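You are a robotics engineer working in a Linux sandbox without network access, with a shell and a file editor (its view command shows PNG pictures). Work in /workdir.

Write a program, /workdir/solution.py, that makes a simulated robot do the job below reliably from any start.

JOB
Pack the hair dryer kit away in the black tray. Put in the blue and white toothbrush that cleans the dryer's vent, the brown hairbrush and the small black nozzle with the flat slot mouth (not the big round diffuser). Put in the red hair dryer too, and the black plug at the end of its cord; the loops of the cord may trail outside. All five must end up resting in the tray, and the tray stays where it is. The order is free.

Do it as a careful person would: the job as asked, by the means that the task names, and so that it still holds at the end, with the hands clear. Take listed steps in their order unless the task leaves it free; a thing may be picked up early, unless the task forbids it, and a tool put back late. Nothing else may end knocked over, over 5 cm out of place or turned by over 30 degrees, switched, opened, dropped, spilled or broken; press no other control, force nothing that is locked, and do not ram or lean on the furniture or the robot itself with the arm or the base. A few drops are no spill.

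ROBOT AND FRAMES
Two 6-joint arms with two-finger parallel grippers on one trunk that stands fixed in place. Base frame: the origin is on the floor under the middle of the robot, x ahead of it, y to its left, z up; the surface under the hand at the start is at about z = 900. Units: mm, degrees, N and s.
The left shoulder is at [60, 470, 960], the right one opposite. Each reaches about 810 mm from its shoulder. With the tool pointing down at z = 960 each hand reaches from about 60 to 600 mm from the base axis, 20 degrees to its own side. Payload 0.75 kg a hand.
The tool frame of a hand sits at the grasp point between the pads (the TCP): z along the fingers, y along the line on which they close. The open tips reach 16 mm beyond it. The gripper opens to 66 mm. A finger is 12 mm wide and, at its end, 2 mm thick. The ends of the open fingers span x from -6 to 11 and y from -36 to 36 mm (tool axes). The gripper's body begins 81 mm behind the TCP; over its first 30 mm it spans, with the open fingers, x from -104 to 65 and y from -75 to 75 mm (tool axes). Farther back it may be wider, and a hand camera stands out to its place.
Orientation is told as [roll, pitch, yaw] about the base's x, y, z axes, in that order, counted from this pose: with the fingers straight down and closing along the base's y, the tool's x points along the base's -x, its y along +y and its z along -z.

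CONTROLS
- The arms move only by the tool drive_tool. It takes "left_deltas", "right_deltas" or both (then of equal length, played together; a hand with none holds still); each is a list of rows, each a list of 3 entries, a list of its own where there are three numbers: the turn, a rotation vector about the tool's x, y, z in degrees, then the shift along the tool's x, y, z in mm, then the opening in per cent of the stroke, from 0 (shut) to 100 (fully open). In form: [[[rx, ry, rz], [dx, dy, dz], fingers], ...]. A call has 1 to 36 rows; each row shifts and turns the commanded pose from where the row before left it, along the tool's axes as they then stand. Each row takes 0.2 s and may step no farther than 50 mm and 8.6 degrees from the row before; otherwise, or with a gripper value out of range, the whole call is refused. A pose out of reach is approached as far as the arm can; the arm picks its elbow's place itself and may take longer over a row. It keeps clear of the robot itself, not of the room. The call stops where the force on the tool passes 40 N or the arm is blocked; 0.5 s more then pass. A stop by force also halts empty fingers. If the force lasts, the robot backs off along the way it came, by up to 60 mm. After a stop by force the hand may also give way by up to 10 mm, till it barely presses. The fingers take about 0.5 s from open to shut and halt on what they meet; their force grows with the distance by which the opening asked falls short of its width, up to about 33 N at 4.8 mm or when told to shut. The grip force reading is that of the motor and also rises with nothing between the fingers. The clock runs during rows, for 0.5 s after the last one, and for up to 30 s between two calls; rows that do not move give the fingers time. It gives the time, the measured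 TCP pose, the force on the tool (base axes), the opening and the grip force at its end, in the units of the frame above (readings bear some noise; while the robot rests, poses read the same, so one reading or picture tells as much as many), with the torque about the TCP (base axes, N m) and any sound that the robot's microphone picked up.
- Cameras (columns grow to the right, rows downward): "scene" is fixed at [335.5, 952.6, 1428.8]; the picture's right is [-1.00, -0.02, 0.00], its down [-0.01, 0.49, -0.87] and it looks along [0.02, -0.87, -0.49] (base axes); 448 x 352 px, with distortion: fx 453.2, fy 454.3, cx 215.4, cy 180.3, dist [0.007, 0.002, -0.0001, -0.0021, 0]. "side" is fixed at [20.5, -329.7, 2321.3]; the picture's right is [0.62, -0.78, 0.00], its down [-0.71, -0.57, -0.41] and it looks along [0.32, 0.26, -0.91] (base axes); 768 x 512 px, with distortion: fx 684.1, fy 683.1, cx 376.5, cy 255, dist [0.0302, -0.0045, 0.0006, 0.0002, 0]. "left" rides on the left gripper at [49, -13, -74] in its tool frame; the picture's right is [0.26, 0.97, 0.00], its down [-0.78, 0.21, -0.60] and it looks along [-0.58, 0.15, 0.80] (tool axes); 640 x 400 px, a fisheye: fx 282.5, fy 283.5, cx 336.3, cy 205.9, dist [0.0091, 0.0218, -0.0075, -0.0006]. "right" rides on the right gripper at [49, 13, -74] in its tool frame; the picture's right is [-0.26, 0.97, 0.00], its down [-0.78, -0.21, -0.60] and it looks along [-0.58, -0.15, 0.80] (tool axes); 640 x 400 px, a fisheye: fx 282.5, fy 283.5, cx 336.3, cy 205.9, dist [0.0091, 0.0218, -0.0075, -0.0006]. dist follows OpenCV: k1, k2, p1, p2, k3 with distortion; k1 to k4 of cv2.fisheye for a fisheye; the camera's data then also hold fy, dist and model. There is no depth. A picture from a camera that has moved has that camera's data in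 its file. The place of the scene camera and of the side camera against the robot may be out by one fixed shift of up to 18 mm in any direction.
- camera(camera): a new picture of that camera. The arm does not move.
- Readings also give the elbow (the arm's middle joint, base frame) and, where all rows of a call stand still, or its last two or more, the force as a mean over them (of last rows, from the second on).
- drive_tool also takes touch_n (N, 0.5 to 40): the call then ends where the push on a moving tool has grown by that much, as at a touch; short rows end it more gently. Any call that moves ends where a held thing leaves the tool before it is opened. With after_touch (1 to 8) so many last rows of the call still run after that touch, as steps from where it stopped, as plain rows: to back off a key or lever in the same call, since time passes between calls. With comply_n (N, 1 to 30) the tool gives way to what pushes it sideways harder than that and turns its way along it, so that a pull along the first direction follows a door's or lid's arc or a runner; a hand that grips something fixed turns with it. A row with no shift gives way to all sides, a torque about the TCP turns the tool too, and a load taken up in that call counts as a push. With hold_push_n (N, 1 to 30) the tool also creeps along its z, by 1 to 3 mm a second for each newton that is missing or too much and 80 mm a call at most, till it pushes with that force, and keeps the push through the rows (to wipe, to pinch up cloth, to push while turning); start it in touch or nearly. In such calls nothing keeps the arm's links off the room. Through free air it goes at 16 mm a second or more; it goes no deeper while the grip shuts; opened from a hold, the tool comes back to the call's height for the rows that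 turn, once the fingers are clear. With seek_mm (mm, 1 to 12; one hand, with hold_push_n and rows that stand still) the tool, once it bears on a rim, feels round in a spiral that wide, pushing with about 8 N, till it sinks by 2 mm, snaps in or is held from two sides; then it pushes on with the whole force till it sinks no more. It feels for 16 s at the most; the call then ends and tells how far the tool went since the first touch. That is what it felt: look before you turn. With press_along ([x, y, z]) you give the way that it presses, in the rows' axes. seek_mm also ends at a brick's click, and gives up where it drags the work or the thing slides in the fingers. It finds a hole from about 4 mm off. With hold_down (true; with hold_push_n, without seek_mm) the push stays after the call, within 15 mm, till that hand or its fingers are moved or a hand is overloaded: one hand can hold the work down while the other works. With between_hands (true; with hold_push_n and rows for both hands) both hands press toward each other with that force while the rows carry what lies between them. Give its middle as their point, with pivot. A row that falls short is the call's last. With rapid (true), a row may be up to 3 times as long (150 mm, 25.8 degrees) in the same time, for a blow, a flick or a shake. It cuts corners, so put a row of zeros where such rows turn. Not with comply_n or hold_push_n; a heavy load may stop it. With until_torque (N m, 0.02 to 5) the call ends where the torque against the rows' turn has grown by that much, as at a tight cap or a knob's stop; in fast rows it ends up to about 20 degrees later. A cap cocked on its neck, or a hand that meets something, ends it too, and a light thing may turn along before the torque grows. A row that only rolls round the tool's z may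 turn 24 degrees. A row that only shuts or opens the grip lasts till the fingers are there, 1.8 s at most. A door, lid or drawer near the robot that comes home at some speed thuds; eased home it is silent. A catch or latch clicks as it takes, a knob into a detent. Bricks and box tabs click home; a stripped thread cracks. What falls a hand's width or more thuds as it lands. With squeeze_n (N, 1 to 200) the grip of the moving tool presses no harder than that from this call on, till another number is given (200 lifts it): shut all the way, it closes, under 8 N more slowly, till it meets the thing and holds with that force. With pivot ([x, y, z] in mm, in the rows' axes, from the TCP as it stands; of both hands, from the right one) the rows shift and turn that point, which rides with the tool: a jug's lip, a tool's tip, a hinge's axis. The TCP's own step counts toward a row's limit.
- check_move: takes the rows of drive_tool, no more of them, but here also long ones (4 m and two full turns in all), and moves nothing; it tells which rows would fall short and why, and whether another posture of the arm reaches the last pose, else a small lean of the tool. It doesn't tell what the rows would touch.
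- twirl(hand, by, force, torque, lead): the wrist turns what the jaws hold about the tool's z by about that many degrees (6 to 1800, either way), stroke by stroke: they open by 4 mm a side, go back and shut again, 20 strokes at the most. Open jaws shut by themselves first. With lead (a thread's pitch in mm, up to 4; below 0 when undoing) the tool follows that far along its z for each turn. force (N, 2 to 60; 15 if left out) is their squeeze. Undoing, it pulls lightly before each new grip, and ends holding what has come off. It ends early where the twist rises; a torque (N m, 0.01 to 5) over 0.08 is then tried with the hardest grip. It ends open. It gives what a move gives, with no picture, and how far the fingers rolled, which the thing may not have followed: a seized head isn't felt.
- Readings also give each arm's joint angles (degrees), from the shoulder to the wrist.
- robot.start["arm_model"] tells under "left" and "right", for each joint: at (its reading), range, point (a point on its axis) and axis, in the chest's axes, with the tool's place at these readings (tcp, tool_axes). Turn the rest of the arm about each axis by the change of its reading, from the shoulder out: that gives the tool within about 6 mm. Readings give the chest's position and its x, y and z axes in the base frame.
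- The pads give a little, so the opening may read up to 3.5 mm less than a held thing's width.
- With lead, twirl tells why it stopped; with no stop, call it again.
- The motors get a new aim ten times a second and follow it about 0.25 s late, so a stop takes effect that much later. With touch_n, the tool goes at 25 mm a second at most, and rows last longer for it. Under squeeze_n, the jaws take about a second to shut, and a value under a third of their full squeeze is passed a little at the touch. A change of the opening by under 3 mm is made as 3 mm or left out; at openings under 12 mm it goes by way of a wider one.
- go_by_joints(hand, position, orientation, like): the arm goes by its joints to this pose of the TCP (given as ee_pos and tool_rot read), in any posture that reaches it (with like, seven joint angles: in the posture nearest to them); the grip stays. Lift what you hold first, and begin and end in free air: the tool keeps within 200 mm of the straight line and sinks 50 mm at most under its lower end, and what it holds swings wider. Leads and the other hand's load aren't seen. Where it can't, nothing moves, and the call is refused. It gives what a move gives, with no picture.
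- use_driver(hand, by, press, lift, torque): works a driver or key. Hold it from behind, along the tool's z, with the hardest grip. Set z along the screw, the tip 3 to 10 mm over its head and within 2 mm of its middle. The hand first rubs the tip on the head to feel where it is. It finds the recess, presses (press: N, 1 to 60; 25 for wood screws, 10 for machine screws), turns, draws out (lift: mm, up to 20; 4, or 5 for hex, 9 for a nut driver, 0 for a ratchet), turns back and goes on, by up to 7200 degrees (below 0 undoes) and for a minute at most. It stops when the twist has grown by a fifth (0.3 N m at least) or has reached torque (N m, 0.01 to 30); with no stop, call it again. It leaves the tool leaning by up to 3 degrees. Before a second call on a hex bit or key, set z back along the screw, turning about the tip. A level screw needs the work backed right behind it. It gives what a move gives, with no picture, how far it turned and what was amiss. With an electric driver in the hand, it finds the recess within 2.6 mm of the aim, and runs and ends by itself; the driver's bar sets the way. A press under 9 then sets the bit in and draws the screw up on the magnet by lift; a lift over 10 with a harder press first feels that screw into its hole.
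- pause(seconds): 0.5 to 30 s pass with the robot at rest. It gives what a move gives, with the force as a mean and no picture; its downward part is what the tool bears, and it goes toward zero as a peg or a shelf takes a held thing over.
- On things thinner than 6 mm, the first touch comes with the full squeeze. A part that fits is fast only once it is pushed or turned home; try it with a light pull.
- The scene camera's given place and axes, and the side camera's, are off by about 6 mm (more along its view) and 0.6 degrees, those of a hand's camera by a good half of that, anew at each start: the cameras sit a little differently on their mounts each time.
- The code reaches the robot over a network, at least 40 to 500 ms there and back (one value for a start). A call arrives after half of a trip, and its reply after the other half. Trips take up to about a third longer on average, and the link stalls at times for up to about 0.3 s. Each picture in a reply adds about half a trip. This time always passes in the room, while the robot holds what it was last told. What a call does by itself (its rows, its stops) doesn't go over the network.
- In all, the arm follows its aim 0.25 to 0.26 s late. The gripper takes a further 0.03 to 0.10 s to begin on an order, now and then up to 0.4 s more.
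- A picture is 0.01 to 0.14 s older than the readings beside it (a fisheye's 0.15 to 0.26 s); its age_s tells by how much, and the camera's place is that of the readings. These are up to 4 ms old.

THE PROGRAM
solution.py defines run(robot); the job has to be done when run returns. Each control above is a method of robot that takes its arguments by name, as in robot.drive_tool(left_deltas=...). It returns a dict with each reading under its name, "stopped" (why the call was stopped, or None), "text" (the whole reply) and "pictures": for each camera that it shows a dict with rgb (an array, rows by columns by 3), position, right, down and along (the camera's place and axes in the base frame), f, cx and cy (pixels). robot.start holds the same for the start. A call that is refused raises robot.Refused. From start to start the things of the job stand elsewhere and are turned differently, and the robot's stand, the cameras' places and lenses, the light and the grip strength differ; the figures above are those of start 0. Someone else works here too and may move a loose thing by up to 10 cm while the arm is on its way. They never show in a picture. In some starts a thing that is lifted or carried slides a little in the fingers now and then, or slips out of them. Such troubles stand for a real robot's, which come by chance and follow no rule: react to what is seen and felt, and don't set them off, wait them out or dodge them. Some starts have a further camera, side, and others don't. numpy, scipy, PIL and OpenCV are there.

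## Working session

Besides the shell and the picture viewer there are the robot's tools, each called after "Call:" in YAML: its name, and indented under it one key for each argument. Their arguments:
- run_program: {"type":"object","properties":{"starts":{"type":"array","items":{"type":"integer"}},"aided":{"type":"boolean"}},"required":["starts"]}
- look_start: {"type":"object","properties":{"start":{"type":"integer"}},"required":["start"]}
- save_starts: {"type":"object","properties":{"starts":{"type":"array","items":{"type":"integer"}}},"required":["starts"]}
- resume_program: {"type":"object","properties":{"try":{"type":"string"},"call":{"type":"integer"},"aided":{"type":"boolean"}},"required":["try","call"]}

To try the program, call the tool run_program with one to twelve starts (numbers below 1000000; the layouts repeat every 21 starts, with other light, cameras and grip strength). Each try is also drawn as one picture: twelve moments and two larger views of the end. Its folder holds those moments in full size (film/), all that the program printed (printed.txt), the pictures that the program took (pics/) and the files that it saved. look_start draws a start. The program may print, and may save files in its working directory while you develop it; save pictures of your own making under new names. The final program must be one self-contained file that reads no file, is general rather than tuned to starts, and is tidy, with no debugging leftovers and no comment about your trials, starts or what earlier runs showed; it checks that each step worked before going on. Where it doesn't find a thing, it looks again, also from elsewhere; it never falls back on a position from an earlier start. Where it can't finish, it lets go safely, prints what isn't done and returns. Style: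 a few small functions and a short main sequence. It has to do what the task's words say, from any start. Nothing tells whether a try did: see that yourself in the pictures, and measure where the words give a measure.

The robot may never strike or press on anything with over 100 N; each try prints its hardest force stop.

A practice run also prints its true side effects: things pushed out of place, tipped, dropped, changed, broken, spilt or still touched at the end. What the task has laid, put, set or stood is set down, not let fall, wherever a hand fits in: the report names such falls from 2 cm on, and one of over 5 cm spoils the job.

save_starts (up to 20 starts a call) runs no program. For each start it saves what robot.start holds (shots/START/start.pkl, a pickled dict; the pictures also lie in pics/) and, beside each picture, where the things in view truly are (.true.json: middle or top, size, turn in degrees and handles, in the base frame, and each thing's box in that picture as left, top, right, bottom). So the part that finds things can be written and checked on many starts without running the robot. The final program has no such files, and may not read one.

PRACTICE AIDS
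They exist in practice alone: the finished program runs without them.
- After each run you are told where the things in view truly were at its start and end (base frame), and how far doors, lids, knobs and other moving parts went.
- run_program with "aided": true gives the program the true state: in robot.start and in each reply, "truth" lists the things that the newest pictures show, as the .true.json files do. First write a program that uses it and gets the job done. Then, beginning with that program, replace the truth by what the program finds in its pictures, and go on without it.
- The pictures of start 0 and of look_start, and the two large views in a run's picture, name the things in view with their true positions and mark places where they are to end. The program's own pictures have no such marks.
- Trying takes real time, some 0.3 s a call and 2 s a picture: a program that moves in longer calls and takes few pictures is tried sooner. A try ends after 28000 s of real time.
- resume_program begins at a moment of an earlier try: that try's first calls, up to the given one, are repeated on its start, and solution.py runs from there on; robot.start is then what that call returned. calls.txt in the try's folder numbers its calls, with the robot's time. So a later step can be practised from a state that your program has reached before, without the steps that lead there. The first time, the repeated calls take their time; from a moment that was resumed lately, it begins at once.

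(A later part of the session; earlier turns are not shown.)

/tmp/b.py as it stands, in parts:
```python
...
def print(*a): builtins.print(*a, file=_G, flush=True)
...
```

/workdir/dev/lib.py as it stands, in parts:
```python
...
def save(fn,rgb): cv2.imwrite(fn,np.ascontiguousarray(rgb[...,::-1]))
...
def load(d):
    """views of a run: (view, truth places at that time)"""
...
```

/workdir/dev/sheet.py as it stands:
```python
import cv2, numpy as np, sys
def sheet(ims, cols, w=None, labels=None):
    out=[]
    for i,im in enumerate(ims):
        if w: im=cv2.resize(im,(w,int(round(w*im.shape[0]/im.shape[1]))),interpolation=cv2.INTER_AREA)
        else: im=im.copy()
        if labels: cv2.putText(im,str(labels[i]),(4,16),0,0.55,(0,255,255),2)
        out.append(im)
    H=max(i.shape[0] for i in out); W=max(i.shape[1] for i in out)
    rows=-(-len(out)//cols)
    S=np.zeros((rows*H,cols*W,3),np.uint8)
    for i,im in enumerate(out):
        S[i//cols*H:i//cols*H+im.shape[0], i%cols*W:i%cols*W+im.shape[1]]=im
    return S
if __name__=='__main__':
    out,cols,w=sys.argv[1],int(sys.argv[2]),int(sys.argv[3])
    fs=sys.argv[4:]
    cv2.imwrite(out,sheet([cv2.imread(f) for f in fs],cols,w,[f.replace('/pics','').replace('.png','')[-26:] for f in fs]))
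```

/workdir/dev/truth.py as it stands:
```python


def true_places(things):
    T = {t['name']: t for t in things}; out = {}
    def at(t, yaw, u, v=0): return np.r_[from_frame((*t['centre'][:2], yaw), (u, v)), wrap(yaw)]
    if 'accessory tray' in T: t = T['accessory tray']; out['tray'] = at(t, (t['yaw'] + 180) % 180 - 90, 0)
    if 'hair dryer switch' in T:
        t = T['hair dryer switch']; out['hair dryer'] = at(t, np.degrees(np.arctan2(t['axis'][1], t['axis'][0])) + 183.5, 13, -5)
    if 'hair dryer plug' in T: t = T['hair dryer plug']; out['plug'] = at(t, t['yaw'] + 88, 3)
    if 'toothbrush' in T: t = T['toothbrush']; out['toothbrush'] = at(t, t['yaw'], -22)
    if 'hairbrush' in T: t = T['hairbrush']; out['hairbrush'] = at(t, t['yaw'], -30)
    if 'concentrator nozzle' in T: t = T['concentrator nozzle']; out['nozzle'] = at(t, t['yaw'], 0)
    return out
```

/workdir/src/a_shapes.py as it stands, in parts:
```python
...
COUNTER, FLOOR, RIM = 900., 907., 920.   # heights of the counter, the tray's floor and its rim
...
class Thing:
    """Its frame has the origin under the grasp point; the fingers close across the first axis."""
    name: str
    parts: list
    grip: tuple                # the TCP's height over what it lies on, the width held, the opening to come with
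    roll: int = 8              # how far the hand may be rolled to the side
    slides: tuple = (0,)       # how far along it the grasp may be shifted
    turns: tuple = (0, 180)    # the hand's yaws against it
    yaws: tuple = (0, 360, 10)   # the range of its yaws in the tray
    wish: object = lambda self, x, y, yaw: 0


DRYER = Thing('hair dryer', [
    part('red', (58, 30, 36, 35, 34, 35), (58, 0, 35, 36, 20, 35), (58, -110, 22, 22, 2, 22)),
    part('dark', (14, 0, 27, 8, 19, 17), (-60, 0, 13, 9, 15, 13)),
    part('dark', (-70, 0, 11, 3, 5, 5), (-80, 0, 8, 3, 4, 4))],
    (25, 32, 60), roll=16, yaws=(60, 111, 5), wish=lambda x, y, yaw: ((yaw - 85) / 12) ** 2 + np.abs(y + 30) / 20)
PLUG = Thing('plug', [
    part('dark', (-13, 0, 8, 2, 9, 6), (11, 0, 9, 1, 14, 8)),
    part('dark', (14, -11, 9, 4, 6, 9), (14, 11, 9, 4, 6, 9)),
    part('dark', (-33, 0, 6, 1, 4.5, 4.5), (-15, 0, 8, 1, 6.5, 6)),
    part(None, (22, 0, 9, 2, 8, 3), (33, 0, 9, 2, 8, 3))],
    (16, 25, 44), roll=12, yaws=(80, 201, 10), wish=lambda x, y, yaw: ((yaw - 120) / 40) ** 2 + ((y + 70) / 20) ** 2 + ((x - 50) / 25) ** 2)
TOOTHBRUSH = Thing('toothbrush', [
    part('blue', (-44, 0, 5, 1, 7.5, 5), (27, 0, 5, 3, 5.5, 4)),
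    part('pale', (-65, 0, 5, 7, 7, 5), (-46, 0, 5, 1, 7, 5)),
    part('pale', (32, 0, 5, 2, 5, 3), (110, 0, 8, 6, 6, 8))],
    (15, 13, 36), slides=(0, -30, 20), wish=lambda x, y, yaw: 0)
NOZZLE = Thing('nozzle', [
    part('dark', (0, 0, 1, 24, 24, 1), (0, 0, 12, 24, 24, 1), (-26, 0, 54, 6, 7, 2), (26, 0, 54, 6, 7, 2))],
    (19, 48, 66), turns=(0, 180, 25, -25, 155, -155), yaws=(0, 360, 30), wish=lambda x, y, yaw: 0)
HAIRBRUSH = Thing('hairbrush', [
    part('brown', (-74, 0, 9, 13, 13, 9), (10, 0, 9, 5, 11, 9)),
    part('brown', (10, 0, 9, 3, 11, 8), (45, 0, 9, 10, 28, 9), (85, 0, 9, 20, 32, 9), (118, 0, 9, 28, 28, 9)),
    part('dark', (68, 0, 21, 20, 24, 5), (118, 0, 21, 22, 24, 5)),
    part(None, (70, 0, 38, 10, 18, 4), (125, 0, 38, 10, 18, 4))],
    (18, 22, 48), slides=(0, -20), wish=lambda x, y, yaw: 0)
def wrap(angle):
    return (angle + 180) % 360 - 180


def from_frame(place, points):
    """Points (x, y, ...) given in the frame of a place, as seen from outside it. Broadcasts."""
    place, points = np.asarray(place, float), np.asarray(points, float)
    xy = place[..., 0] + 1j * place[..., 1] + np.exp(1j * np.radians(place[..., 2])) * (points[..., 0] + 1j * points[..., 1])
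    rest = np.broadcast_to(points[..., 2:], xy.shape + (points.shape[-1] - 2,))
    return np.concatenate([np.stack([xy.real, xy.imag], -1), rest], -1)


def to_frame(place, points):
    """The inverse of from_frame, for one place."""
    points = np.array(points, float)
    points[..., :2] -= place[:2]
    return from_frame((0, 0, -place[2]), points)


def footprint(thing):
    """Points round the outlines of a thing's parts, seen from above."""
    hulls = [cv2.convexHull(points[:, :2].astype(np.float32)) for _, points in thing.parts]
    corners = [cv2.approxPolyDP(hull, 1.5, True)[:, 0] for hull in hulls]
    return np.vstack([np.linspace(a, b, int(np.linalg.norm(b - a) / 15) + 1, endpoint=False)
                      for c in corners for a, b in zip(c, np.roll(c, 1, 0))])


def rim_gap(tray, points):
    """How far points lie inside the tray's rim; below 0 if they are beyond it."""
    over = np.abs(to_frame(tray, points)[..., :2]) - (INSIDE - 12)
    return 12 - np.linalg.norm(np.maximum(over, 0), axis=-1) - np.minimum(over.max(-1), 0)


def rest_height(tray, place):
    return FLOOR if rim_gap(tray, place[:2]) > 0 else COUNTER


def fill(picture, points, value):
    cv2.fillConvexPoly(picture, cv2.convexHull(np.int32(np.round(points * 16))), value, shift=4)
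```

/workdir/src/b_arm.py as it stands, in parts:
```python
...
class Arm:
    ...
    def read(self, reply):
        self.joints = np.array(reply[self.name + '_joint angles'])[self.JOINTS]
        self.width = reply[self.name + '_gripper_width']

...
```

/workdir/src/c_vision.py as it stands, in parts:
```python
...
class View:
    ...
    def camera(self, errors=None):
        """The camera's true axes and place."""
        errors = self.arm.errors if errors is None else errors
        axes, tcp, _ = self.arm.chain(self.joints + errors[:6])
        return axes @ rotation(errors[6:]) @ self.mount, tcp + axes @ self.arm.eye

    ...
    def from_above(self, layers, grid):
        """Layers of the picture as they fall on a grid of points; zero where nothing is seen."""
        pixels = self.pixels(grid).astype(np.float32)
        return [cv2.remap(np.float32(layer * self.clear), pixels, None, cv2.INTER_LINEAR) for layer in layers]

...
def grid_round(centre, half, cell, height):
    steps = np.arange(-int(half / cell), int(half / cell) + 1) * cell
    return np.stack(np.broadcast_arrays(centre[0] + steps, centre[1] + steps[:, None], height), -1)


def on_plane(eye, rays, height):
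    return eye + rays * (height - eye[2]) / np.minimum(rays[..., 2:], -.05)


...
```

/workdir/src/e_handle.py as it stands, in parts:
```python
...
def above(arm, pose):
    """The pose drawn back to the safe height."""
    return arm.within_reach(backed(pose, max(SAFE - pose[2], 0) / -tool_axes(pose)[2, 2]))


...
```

```bash
cd /workdir; cat > src/c_xfind.py <<'E'


# ---------------------------------------------------------------- finding the things

Sighting = namedtuple('Sighting', 'score place')


def slopes(picture, blur):
    """The gradient as complex numbers."""
    along_rows, along_columns = np.gradient(cv2.GaussianBlur(np.float32(picture), (0, 0), blur))
    return along_columns + 1j * along_rows


def evidence(view, colours, grid, cell):
    """What a view shows on a grid: whether it is seen, its edges' doubled direction, and its colours."""
    seen, light, *maps = view.from_above([1, view.light] + [view.colours[colour] for colour in colours], grid)
    slope = slopes(np.log(light + .03), 1) / cell
    edges = slope ** 2 / (np.abs(slope) ** 2 + .03 ** 2) * (cv2.erode(seen, np.ones((7, 7))) > .99)
    return [seen, edges.real, edges.imag] + maps


def pattern(thing, colours, place, surface, eye, cell, reach):
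    """The weights for the layers of evidence, for a thing as it is seen from the eye."""
    labels, size = np.zeros((2 * reach + 1,) * 2, np.uint8), 2 * int(7 / cell) + 1
    for colour, points in thing.parts:
        shadow = on_plane(eye, from_frame(place, points) + [0, 0, surface] - eye, surface + 10)
        fill(labels, (shadow[:, :2] - place[:2]) / cell + reach, 1 + colours.index(colour) if colour else 255)
    areas = [np.uint8(labels == 1 + k) for k in range(len(colours))]
    rings = [cv2.dilate(area, np.ones((size, size))) * (labels == 0) for area in areas]
    edges = sum(slope ** 2 / (np.abs(slope) + 1e-6) for slope in (slopes(area, .7) for area in areas))
    edges *= cv2.dilate(np.uint8(labels == 255), np.ones((3, 3))) == 0
    edges /= 2 * np.abs(edges).sum()
    return [(labels > 0) / np.count_nonzero(labels), edges.real, edges.imag] + [
        (area / (area.sum() + 1) - ring / (ring.sum() + 1)) / (4 * len(colours)) for area, ring in zip(areas, rings)]


def match(thing, views, tray, centre, half, cell, yaws):
    """The place within half of the centre, at one of the yaws, that fits the views best."""
    surface, colours = rest_height(tray, centre), sorted({colour for colour, _ in thing.parts if colour})
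    reach = int((np.linalg.norm(footprint(thing), axis=1).max() + 45) / cell)
    grid = grid_round(centre, half + reach * cell, cell, surface + 10)
    shown = [(view.camera()[1], evidence(view, colours, grid, cell)) for view in views]
    best = Sighting(-1, centre)
    for yaw in yaws:
        sums = sum(np.array([cv2.matchTemplate(np.float32(layer), np.float32(weights), cv2.TM_CCORR) for layer, weights in zip(
            layers, pattern(thing, colours, np.r_[centre[:2], yaw], surface, eye, cell, reach))]) for eye, layers in shown)
        _, score, _, (column, row) = cv2.minMaxLoc(sums[1:].sum(0) / np.maximum(sums[0], .7))
        if score > best.score:
            best = Sighting(score, np.r_[grid[row + reach, column + reach, :2], wrap(yaw)])
    return best


def best_views(views, centre):
    """The few views that show the surroundings of a point best."""
    grid = grid_round(centre, 40, 10, FLOOR)
    worth = [view.from_above([1], grid)[0].mean() / np.sum((view.camera()[1] - grid[4, 4]) ** 2) for view in views]
    return [views[k] for k in np.argsort(worth)[::-1][:3] if worth[k] >= .4 * max(worth)]


def refine(thing, views, tray, place):
    views = best_views(views, place)
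    place = match(thing, views, tray, place, 9, 1.5, place[2] + np.arange(-12, 13, 4)).place
    return match(thing, views, tray, place, 3, 1, place[2] + np.arange(-3, 3.1, 1.5))


def locate(thing, views, tray, centre, half):
    """The best sighting of a thing within half of the centre, whichever way round it lies."""
    shown = best_views(views, centre)
    first = match(thing, shown, tray, centre, half, 3, range(0, 360, 10)).place
    turned = match(thing, shown, tray, first, 24, 3, first[2] + np.arange(170, 191, 10)).place
    return max((refine(thing, views, tray, place) for place in (first, turned)), key=lambda found: found.score)


def blobs(colour, views, tray):
    """The middles of the most marked patches of a colour."""
    grid = grid_round((480, 0), 700, 4, FLOOR + 5)
    seen, amount = np.sum([np.array(view.from_above([1, view.colours[colour] > 0], grid)) / np.sum(
        (grid - view.camera()[1]) ** 2 / 300 ** 2, -1) ** 2 for view in views], 0)
    share = np.float32(amount / (seen + .02))
    marked = cv2.GaussianBlur(share, (0, 0), 2) - cv2.GaussianBlur(share, (0, 0), 8)
    if colour == 'dark':
        marked[rim_gap(tray, grid) > -20] = 0
    peaks = (marked == cv2.dilate(marked, np.ones((21, 21)))) & (marked > .15)
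    return grid[peaks][np.argsort(-marked[peaks])]
E
cat > dev/s1.py <<'E'
from lib import *
CAL=pickle.load(open('cal.pkl','rb'))
KIT=[DRYER,PLUG,HAIRBRUSH,TOOTHBRUSH,NOZZLE]
ims=[]
for d in sorted(CAL):
    arms,V=load(d); t,C=CAL[d]
    for n,a in arms.items(): a.errors,a.eye=C[n]
    S=[v for v,_ in V if v.arm.name=='left'][:8]+[v for v,_ in V if v.arm.name=='right'][:6]; P=V[0][1]
    for th in KIT:
        B=blobs(th.parts[0][0],S,t); dist=np.linalg.norm(B[:,:2]-P[th.name][:2],axis=1)
        print(d,th.name,len(B),'rank',np.argmax(dist<(70 if th in(DRYER,HAIRBRUSH) else 25)),dist[:8])
    for v in S[0],S[10]:
        im=np.zeros((400,640,3),np.uint8)+90
        for c,col in(('dark',(0,0,0)),('pale',(220,220,220)),('red',(255,0,0)),('brown',(255,160,0)),('blue',(0,80,255))): im[v.colours[c]>0]=col
        ims+=[v.picture['rgb'],im]
save('/workdir/v/col.png',sheet(ims,4,400))
E
cd dev; export OMP_NUM_THREADS=1; time python s1.py
```

```text
010_start105 hair dryer 2 rank 0 [103.6 130.7]
010_start105 plug 47 rank 6 [360.3 198.2 464.4 462.1 274.9 705.3  17.5 579.7]
010_start105 hairbrush 4 rank 0 [ 21.6 524.6 161.  124.1]
010_start105 toothbrush 1 rank 0 [10.3]
010_start105 nozzle 47 rank 0 [ 18.  542.8  95.9 114.1 622.2 385.8 386.1 253.9]
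010_start108 hair dryer 4 rank 0 [103.4 136.4  81.7 136.2]
010_start108 plug 52 rank 6 [381.1 133.9 190.6 580.4 552.5 733.4   3.  401.1]
010_start108 hairbrush 3 rank 0 [ 40.8  37.8 140.3]
010_start108 toothbrush 1 rank 0 [25.2]
010_start108 nozzle 52 rank 0 [  5.7 423.  499.6 225.4 184.7 419.6 377.7 728.1]
010_start109 hair dryer 3 rank 0 [112.6 138.2 109.6]
010_start109 plug 50 rank 7 [366.1 198.6 557.8 504.8 329.6 379.2 789.4   9.2]
010_start109 hairbrush 4 rank 0 [ 32.2  46.4 144.8 744.3]
010_start109 toothbrush 1 rank 0 [30.8]
010_start109 nozzle 50 rank 0 [  3.2 483.8 201.2 148.4 598.2 698.4 490.7 371. ]
010_start113 hair dryer 3 rank 0 [ 88.8 147.6 104. ]
010_start113 plug 57 rank 5 [391.3 484.9 537.9 299.5 240.5   6.4 725.1 315.7]
010_start113 hairbrush 4 rank 0 [ 20.2 128.8 802.6 847.9]
010_start113 toothbrush 1 rank 0 [29.]
010_start113 nozzle 57 rank 0 [  6.  228.3 252.1 606.9 554.  382.1 414.8 654.7]
010_start114 hair dryer 2 rank 0 [ 90.8 163.7]
010_start114 plug 55 rank 6 [374.5 552.8 578.3 733.4 378.3 340.    7.8 543.8]
010_start114 hairbrush 2 rank 0 [32.7 65.1]
010_start114 toothbrush 1 rank 0 [8.]
010_start114 nozzle 55 rank 0 [ 12.  263.2 312.1 419.2 692.9 464.  356.8 848.3]
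010_start116 hair dryer 3 rank 0 [144.4 112.9 105.3]
010_start116 plug 51 rank 4 [372.6 555.8 532.1 337.8   8.1 589.8 317.5 715.3]
010_start116 hairbrush 3 rank 0 [ 60.4  42.6 552.4]
010_start116 toothbrush 1 rank 0 [21.4]
010_start116 nozzle 51 rank 0 [  1.  186.3 161.4 648.5 379.5 921.  629.  375.2]
010_start121 hair dryer 2 rank 0 [106.4 128.1]
010_start121 plug 52 rank 6 [142.8 382.5 510.8 472.1 722.1 235.5   6.4 392.7]
010_start121 hairbrush 3 rank 0 [ 30.9  62.8 137.6]
010_start121 toothbrush 1 rank 0 [16.7]
010_start121 nozzle 52 rank 1 [427.8   5.4 270.2 273.1 455.2 502.4 388.3 754. ]
010_start123 hair dryer 3 rank 2 [124.7  99.6  41.8]
010_start123 plug 51 rank 4 [468.5 248.6 672.  612.1   3.  188.2 325.8 543.8]
010_start123 hairbrush 4 rank 0 [ 39.3  51.7 621.9 662.1]
010_start123 toothbrush 1 rank 0 [16.1]
010_start123 nozzle 51 rank 0 [  7.1 659.5 233.1 185.1 471.5 647.  563.8 946.5]
real	0m9.896s
user	0m9.924s
sys	0m0.483s
```

View /workdir/v/col.png

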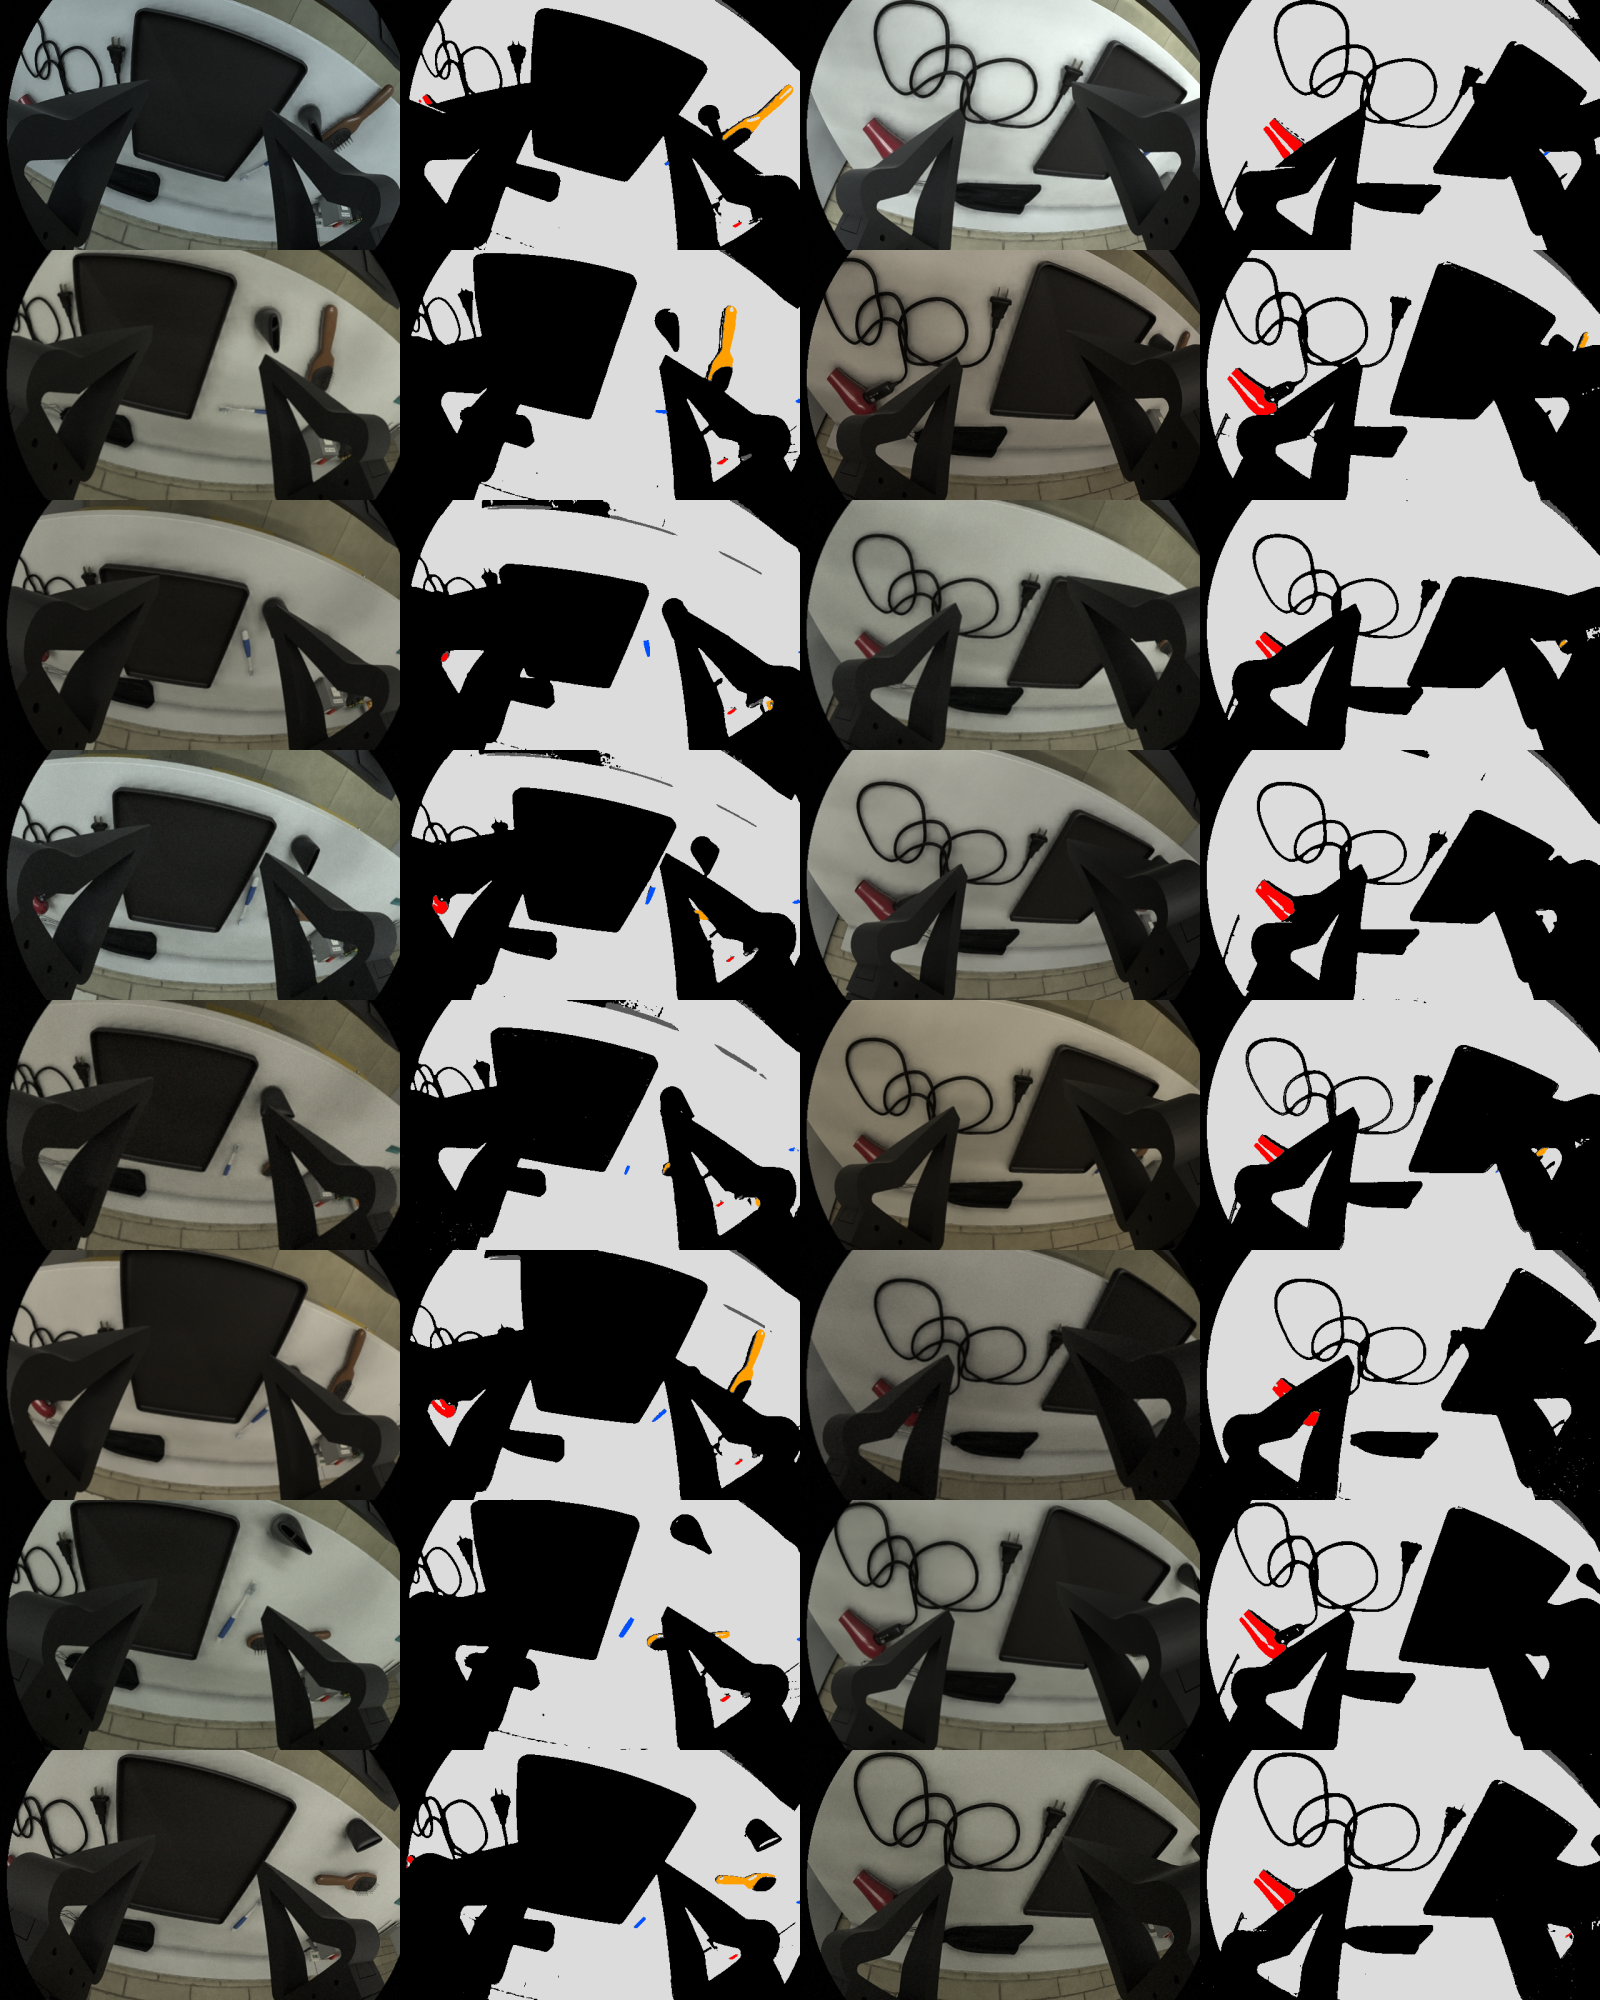

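```bash
cd /workdir; cat > src/c_xfind.py <<'E'


# ---------------------------------------------------------------- finding the things

Sighting = namedtuple('Sighting', 'score place')


def slopes(picture, blur):
    """The gradient as complex numbers."""
    along_rows, along_columns = np.gradient(cv2.GaussianBlur(np.float32(picture), (0, 0), blur))
    return along_columns + 1j * along_rows


def evidence(view, thing, grid, cell):
    """What a view shows on a grid: whether it is seen, its edges' doubled direction, and the thing's colours."""
    seen, light, *colours = view.from_above([1, view.light] + [view.colours[name] for name in thing.colours], grid)
    slope = slopes(np.log(light + .03), 1) / cell
    edges = slope ** 2 / (np.abs(slope) ** 2 + .03 ** 2) * (cv2.erode(seen, np.ones((7, 7))) > .99)
    return np.float32([seen, edges.real, edges.imag] + colours)


def pattern(thing, place, surface, eye, cell, reach):
    """The weights for the layers of evidence, for a thing as it is seen from the eye."""
    labels, size = np.zeros((2 * reach + 1,) * 2, np.uint8), 2 * int(7 / cell) + 1
    for colour, points in thing.parts:
        shadow = on_plane(eye, from_frame(place, points) + [0, 0, surface] - eye, surface + 10)
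        fill(labels, (shadow[:, :2] - place[:2]) / cell + reach, 1 + thing.colours.index(colour) if colour else 255)
    areas = [np.uint8(labels == 1 + k) for k in range(len(thing.colours))]
    rings = [cv2.dilate(area, np.ones((size, size))) * (labels == 0) for area in areas]
    edges = sum(slope ** 2 / (np.abs(slope) + 1e-6) for slope in (slopes(area, .7) for area in areas))
    edges *= cv2.dilate(np.uint8(labels == 255), np.ones((3, 3))) == 0
    edges /= 2 * np.abs(edges).sum()
    return np.float32([(labels > 0) / np.count_nonzero(labels), edges.real, edges.imag] + [
        (area / (area.sum() + 1) - ring / (ring.sum() + 1)) / (4 * len(areas)) for area, ring in zip(areas, rings)])


def match(thing, views, surface, centre, half, cell, yaws, merged=False):
    """Sightings of a thing within half of the centre, the best first. Merged views count as one from far above."""
    reach = int((np.linalg.norm(footprint(thing), axis=1).max() + 45) / cell)
    grid = grid_round(centre, half + reach * cell, cell, surface + 10)
    shown = [(view.camera()[1], evidence(view, thing, grid, cell)) for view in views]
    if merged:
        total = sum(layers / np.sum((grid - eye) ** 2 / 400 ** 2, -1) ** 3 for eye, layers in shown)
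        shown = [(np.r_[centre[:2], 1e5], np.float32(total / (total[0] + .02)))]
    scores = []
    for yaw in yaws:
        sums = sum(np.array([cv2.matchTemplate(layer, weights, cv2.TM_CCORR) for layer, weights in zip(
            layers, pattern(thing, np.r_[centre[:2], yaw], surface, eye, cell, reach))]) for eye, layers in shown)
        scores.append(sums[1:].sum(0) / np.maximum(sums[0], .7))
    best, turn = np.max(scores, 0), np.argmax(scores, 0)
    peaks = zip(*np.nonzero(best == cv2.dilate(best, np.ones((int(80 / cell),) * 2))))
    return sorted((Sighting(best[at], np.r_[grid[reach:, reach:][at][:2], wrap(yaws[turn[at]])]) for at in peaks), key=rank)


def rank(sighting):
    return -sighting.score


def best_views(views, centre):
    """The few views that show the surroundings of a point best."""
    grid = grid_round(centre, 40, 10, FLOOR)
    worth = [view.from_above([1], grid)[0].mean() / np.sum((view.camera()[1] - grid[4, 4]) ** 2) for view in views]
    return [views[k] for k in np.argsort(worth)[::-1][:3] if worth[k] >= .4 * max(worth)]


def refine(thing, views, tray, place):
    views, surface = best_views(views, place), rest_height(tray, place)
    place = match(thing, views, surface, place, 6, 1.5, place[2] + np.arange(-8, 9, 4))[0].place
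    return match(thing, views, surface, place, 2, 1, place[2] + np.arange(-2, 3, 2))[0]


def locate(thing, views, tray, centre, half):
    """The best sighting of a thing within half of the centre, whichever way round it lies."""
    shown, surface = best_views(views, centre), rest_height(tray, centre)
    first = match(thing, shown, surface, centre, half, 3, range(0, 360, 10))[0].place
    turned = match(thing, shown, surface, first, 24, 3, first[2] + np.arange(170, 191, 10))[0].place
    return min((refine(thing, views, tray, place) for place in (first, turned)), key=rank)


def search(thing, views, tray):
    """The best sightings of a thing anywhere within reach."""
    seeds = match(thing, views, COUNTER, (480, 0), 700, 4, range(0, 360, 10), merged=True)[:4]
    return sorted((locate(thing, views, tray, seed.place, 30) for seed in seeds if seed.score > .4 * seeds[0].score), key=rank), seeds
E
python - <<'E'
p='/workdir/src/a_shapes.py'; s=open(p).read()
s=s.replace("""    wish: object = lambda self, x, y, yaw: 0
""","""    wish: object = lambda self, x, y, yaw: 0

    @property
    def colours(self):
        return sorted({colour for colour, _ in self.parts if colour})
""")
open(p,'w').write(s)
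E
cat > dev/s1.py <<'E'
from lib import *
from multiprocessing import Pool
CAL=pickle.load(open('cal.pkl','rb'))
KIT=[DRYER,PLUG,HAIRBRUSH,TOOTHBRUSH,NOZZLE]
def dif(p,q,th): 
    d=np.r_[to_frame(q,p[:2]),wrap(p[2]-q[2])]
    if th is NOZZLE: d[2]=wrap(2*d[2])/2
    return d
def one(d):
    arms,V=load(d); t,C=CAL[d]; txt=''
    for n,a in arms.items(): a.errors,a.eye=C[n]
    S=[v for v,_ in V if v.arm.name=='left'][:8]+[v for v,_ in V if v.arm.name=='right'][:6]; P=V[0][1]
    for th in KIT:
        t0=time.time(); F,seeds=search(th,S,t)
        txt+=f'{d[-3:]} {th.name:10s} {dif(F[0].place,P[th.name],th)} scores {[round(float(f.score),2) for f in F]} seeds {[(round(float(s.score),2),int(np.linalg.norm(s.place[:2]-P[th.name][:2]))) for s in seeds]} t{time.time()-t0:.0f}\n'
    return txt
if __name__=='__main__': print(''.join(Pool(2).map(one,sorted(CAL))))
E
cd dev; export OMP_NUM_THREADS=1; time python s1.py
```

```text
105 hair dryer [ 4.4 -0.2 -4.7] scores [0.42, 0.23, 0.21, 0.19] seeds [(0.29, 26), (0.21, 154), (0.2, 224), (0.19, 357)] t4
105 plug       [-13.   10.5   2. ] scores [0.73, 0.57, 0.45, 0.37] seeds [(0.6, 19), (0.45, 798), (0.44, 582), (0.41, 203)] t1
105 hairbrush  [ 16.8 -12.5   2. ] scores [0.63, 0.36, 0.27, 0.25] seeds [(0.51, 20), (0.31, 853), (0.31, 986), (0.29, 200)] t4
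105 toothbrush [  -3.8   -4.7 -180. ] scores [0.5, 0.29, 0.27, 0.25] seeds [(0.28, 374), (0.26, 6), (0.26, 564), (0.24, 735)] t4
105 nozzle     [ 2.5 13.9 -2. ] scores [0.57, 0.36, 0.34, 0.19] seeds [(0.43, 487), (0.41, 18), (0.41, 382), (0.4, 105)] t2
108 hair dryer [ 1.3 12.5  1.3] scores [0.42, 0.4, 0.21, 0.18] seeds [(0.27, 450), (0.25, 29), (0.24, 469), (0.2, 327)] t4
108 plug       [-5.5 -0.5  2. ] scores [0.83, 0.5, 0.45, 0.44] seeds [(0.7, 7), (0.52, 136), (0.46, 227), (0.45, 182)] t2
108 hairbrush  [-3.1  0.1  1. ] scores [0.7, 0.37, 0.3, 0.18] seeds [(0.5, 2), (0.33, 738), (0.32, 916), (0.32, 186)] t4
108 toothbrush [-8.8  0.3  1. ] scores [0.43, 0.36, 0.27, 0.26] seeds [(0.28, 563), (0.28, 9), (0.26, 676), (0.26, 819)] t3
108 nozzle     [ 0.2 -0.7  1. ] scores [0.79, 0.32, 0.28, 0.28] seeds [(0.52, 5), (0.42, 220), (0.39, 377), (0.36, 680)] t2
109 hair dryer [-0.2  0.7 -0.5] scores [0.46, 0.27, 0.25, 0.17] seeds [(0.27, 4), (0.22, 59), (0.21, 377), (0.2, 187)] t5
109 plug       [-0.5  2.   2. ] scores [0.76, 0.59, 0.52, 0.45] seeds [(0.67, 2), (0.56, 310), (0.46, 436), (0.44, 154)] t2
109 hairbrush  [ 3.7 -0.8  0. ] scores [0.7, 0.36, 0.34, 0.3] seeds [(0.49, 3), (0.34, 1114), (0.33, 183), (0.31, 1207)] t4
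109 toothbrush [-6.9 -2.7 -1. ] scores [0.48, 0.31, 0.24, 0.23] seeds [(0.3, 349), (0.26, 21), (0.24, 517), (0.24, 604)] t4
109 nozzle     [-2.  -3.5 -2. ] scores [0.81, 0.46, 0.43, 0.29] seeds [(0.5, 3), (0.41, 195), (0.41, 153), (0.39, 367)] t2
113 hair dryer [-2.6 23.  -6.5] scores [0.44, 0.22, 0.15, 0.15] seeds [(0.33, 27), (0.21, 373), (0.2, 414), (0.19, 432)] t5
113 plug       [-12.5  -7.    2. ] scores [0.75, 0.57, 0.33, 0.23] seeds [(0.62, 13), (0.47, 318), (0.42, 226), (0.42, 778)] t2
113 hairbrush  [-12.   -9.7  -1. ] scores [0.6, 0.39, 0.32, 0.24] seeds [(0.43, 16), (0.36, 1131), (0.3, 531), (0.29, 956)] t4
113 toothbrush [-3.1 11.1  3. ] scores [0.53, 0.28, 0.27, 0.17] seeds [(0.28, 25), (0.28, 316), (0.26, 1093), (0.24, 269)] t4
113 nozzle     [ 1.7 -5.6  0. ] scores [0.64, 0.36, 0.35, 0.2] seeds [(0.46, 2), (0.44, 250), (0.43, 231), (0.43, 382)] t2
114 hair dryer [-8.6  9.   5.5] scores [0.53, 0.21, 0.17, 0.15] seeds [(0.26, 20), (0.22, 101), (0.2, 375), (0.19, 796)] t4
114 plug       [-9.  -7.5  4. ] scores [0.73, 0.54, 0.5, 0.3] seeds [(0.65, 10), (0.46, 638), (0.46, 305), (0.44, 420)] t2
114 hairbrush  [-4.4  8.5  1. ] scores [0.67, 0.36, 0.3, 0.21] seeds [(0.44, 7), (0.34, 1006), (0.3, 851), (0.29, 467)] t4
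114 toothbrush [457.7 337.6  80. ] scores [0.28, 0.27, 0.27, 0.24] seeds [(0.27, 573), (0.25, 389), (0.24, 707), (0.24, 999)] t3
114 nozzle     [ 6.1 -0.4 -1. ] scores [0.62, 0.45, 0.45, 0.25] seeds [(0.49, 4), (0.42, 308), (0.42, 270), (0.37, 356)] t2
116 hair dryer [-3.4 -1.4 -8.5] scores [0.49, 0.3, 0.26, 0.24] seeds [(0.34, 26), (0.24, 147), (0.2, 171), (0.19, 855)] t4
116 plug       [-228.  227.  120.] scores [0.8, 0.72, 0.49, 0.46] seeds [(0.58, 12), (0.45, 471), (0.43, 234), (0.41, 311)] t2
116 hairbrush  [ 0.7 -5.  -1. ] scores [0.78, 0.36, 0.36, 0.28] seeds [(0.48, 6), (0.38, 191), (0.33, 1002), (0.3, 861)] t4
116 toothbrush [ 2.1 -2.3  1. ] scores [0.45, 0.33, 0.3, 0.24] seeds [(0.31, 493), (0.28, 406), (0.26, 4), (0.24, 397)] t5
116 nozzle     [ 4.4  3.  -1. ] scores [0.76, 0.38, 0.37, 0.19] seeds [(0.48, 5), (0.45, 185), (0.42, 375), (0.42, 161)] t2
121 hair dryer [ 0.2  4.3 -2.7] scores [0.55, 0.42, 0.34, 0.22] seeds [(0.26, 53), (0.25, 450), (0.25, 23), (0.23, 446)] t3
121 plug       [0.  2.5 2. ] scores [0.73, 0.6, 0.47, 0.44] seeds [(0.7, 4), (0.55, 142), (0.49, 169), (0.44, 223)] t2
121 hairbrush  [ 0.2 -0.4 -2. ] scores [0.62, 0.36, 0.32, 0.31] seeds [(0.49, 4), (0.31, 852), (0.3, 1001), (0.3, 181)] t4
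121 toothbrush [190.  555.6  97. ] scores [0.31, 0.3, 0.29, 0.28] seeds [(0.27, 447), (0.24, 685), (0.24, 378), (0.24, 576)] t3
121 nozzle     [ 4.  -0.8 -1. ] scores [0.7, 0.41, 0.31, 0.27] seeds [(0.48, 2), (0.41, 266), (0.39, 388), (0.38, 709)] t2
123 hair dryer [-2.3 14.2  1.3] scores [0.49, 0.25, 0.21, 0.19] seeds [(0.32, 9), (0.21, 369), (0.2, 427), (0.2, 135)] t4
123 plug       [-7.5 -2.5  2. ] scores [0.76, 0.56, 0.44, 0.43] seeds [(0.6, 7), (0.46, 341), (0.45, 750), (0.44, 233)] t2
123 hairbrush  [-3.9 -2.4  1. ] scores [0.59, 0.37, 0.29, 0.23] seeds [(0.45, 7), (0.32, 195), (0.32, 911), (0.3, 898)] t4
123 toothbrush [340.5 638.   95. ] scores [0.3, 0.28, 0.26, 0.25] seeds [(0.27, 761), (0.26, 830), (0.26, 391), (0.24, 344)] t3
123 nozzle     [ 0.3 -1.1 -1. ] scores [0.73, 0.46, 0.4, 0.22] seeds [(0.56, 4), (0.45, 225), (0.43, 472), (0.4, 193)] t2

real	1m4.832s
user	2m4.003s
sys	0m1.238s
```

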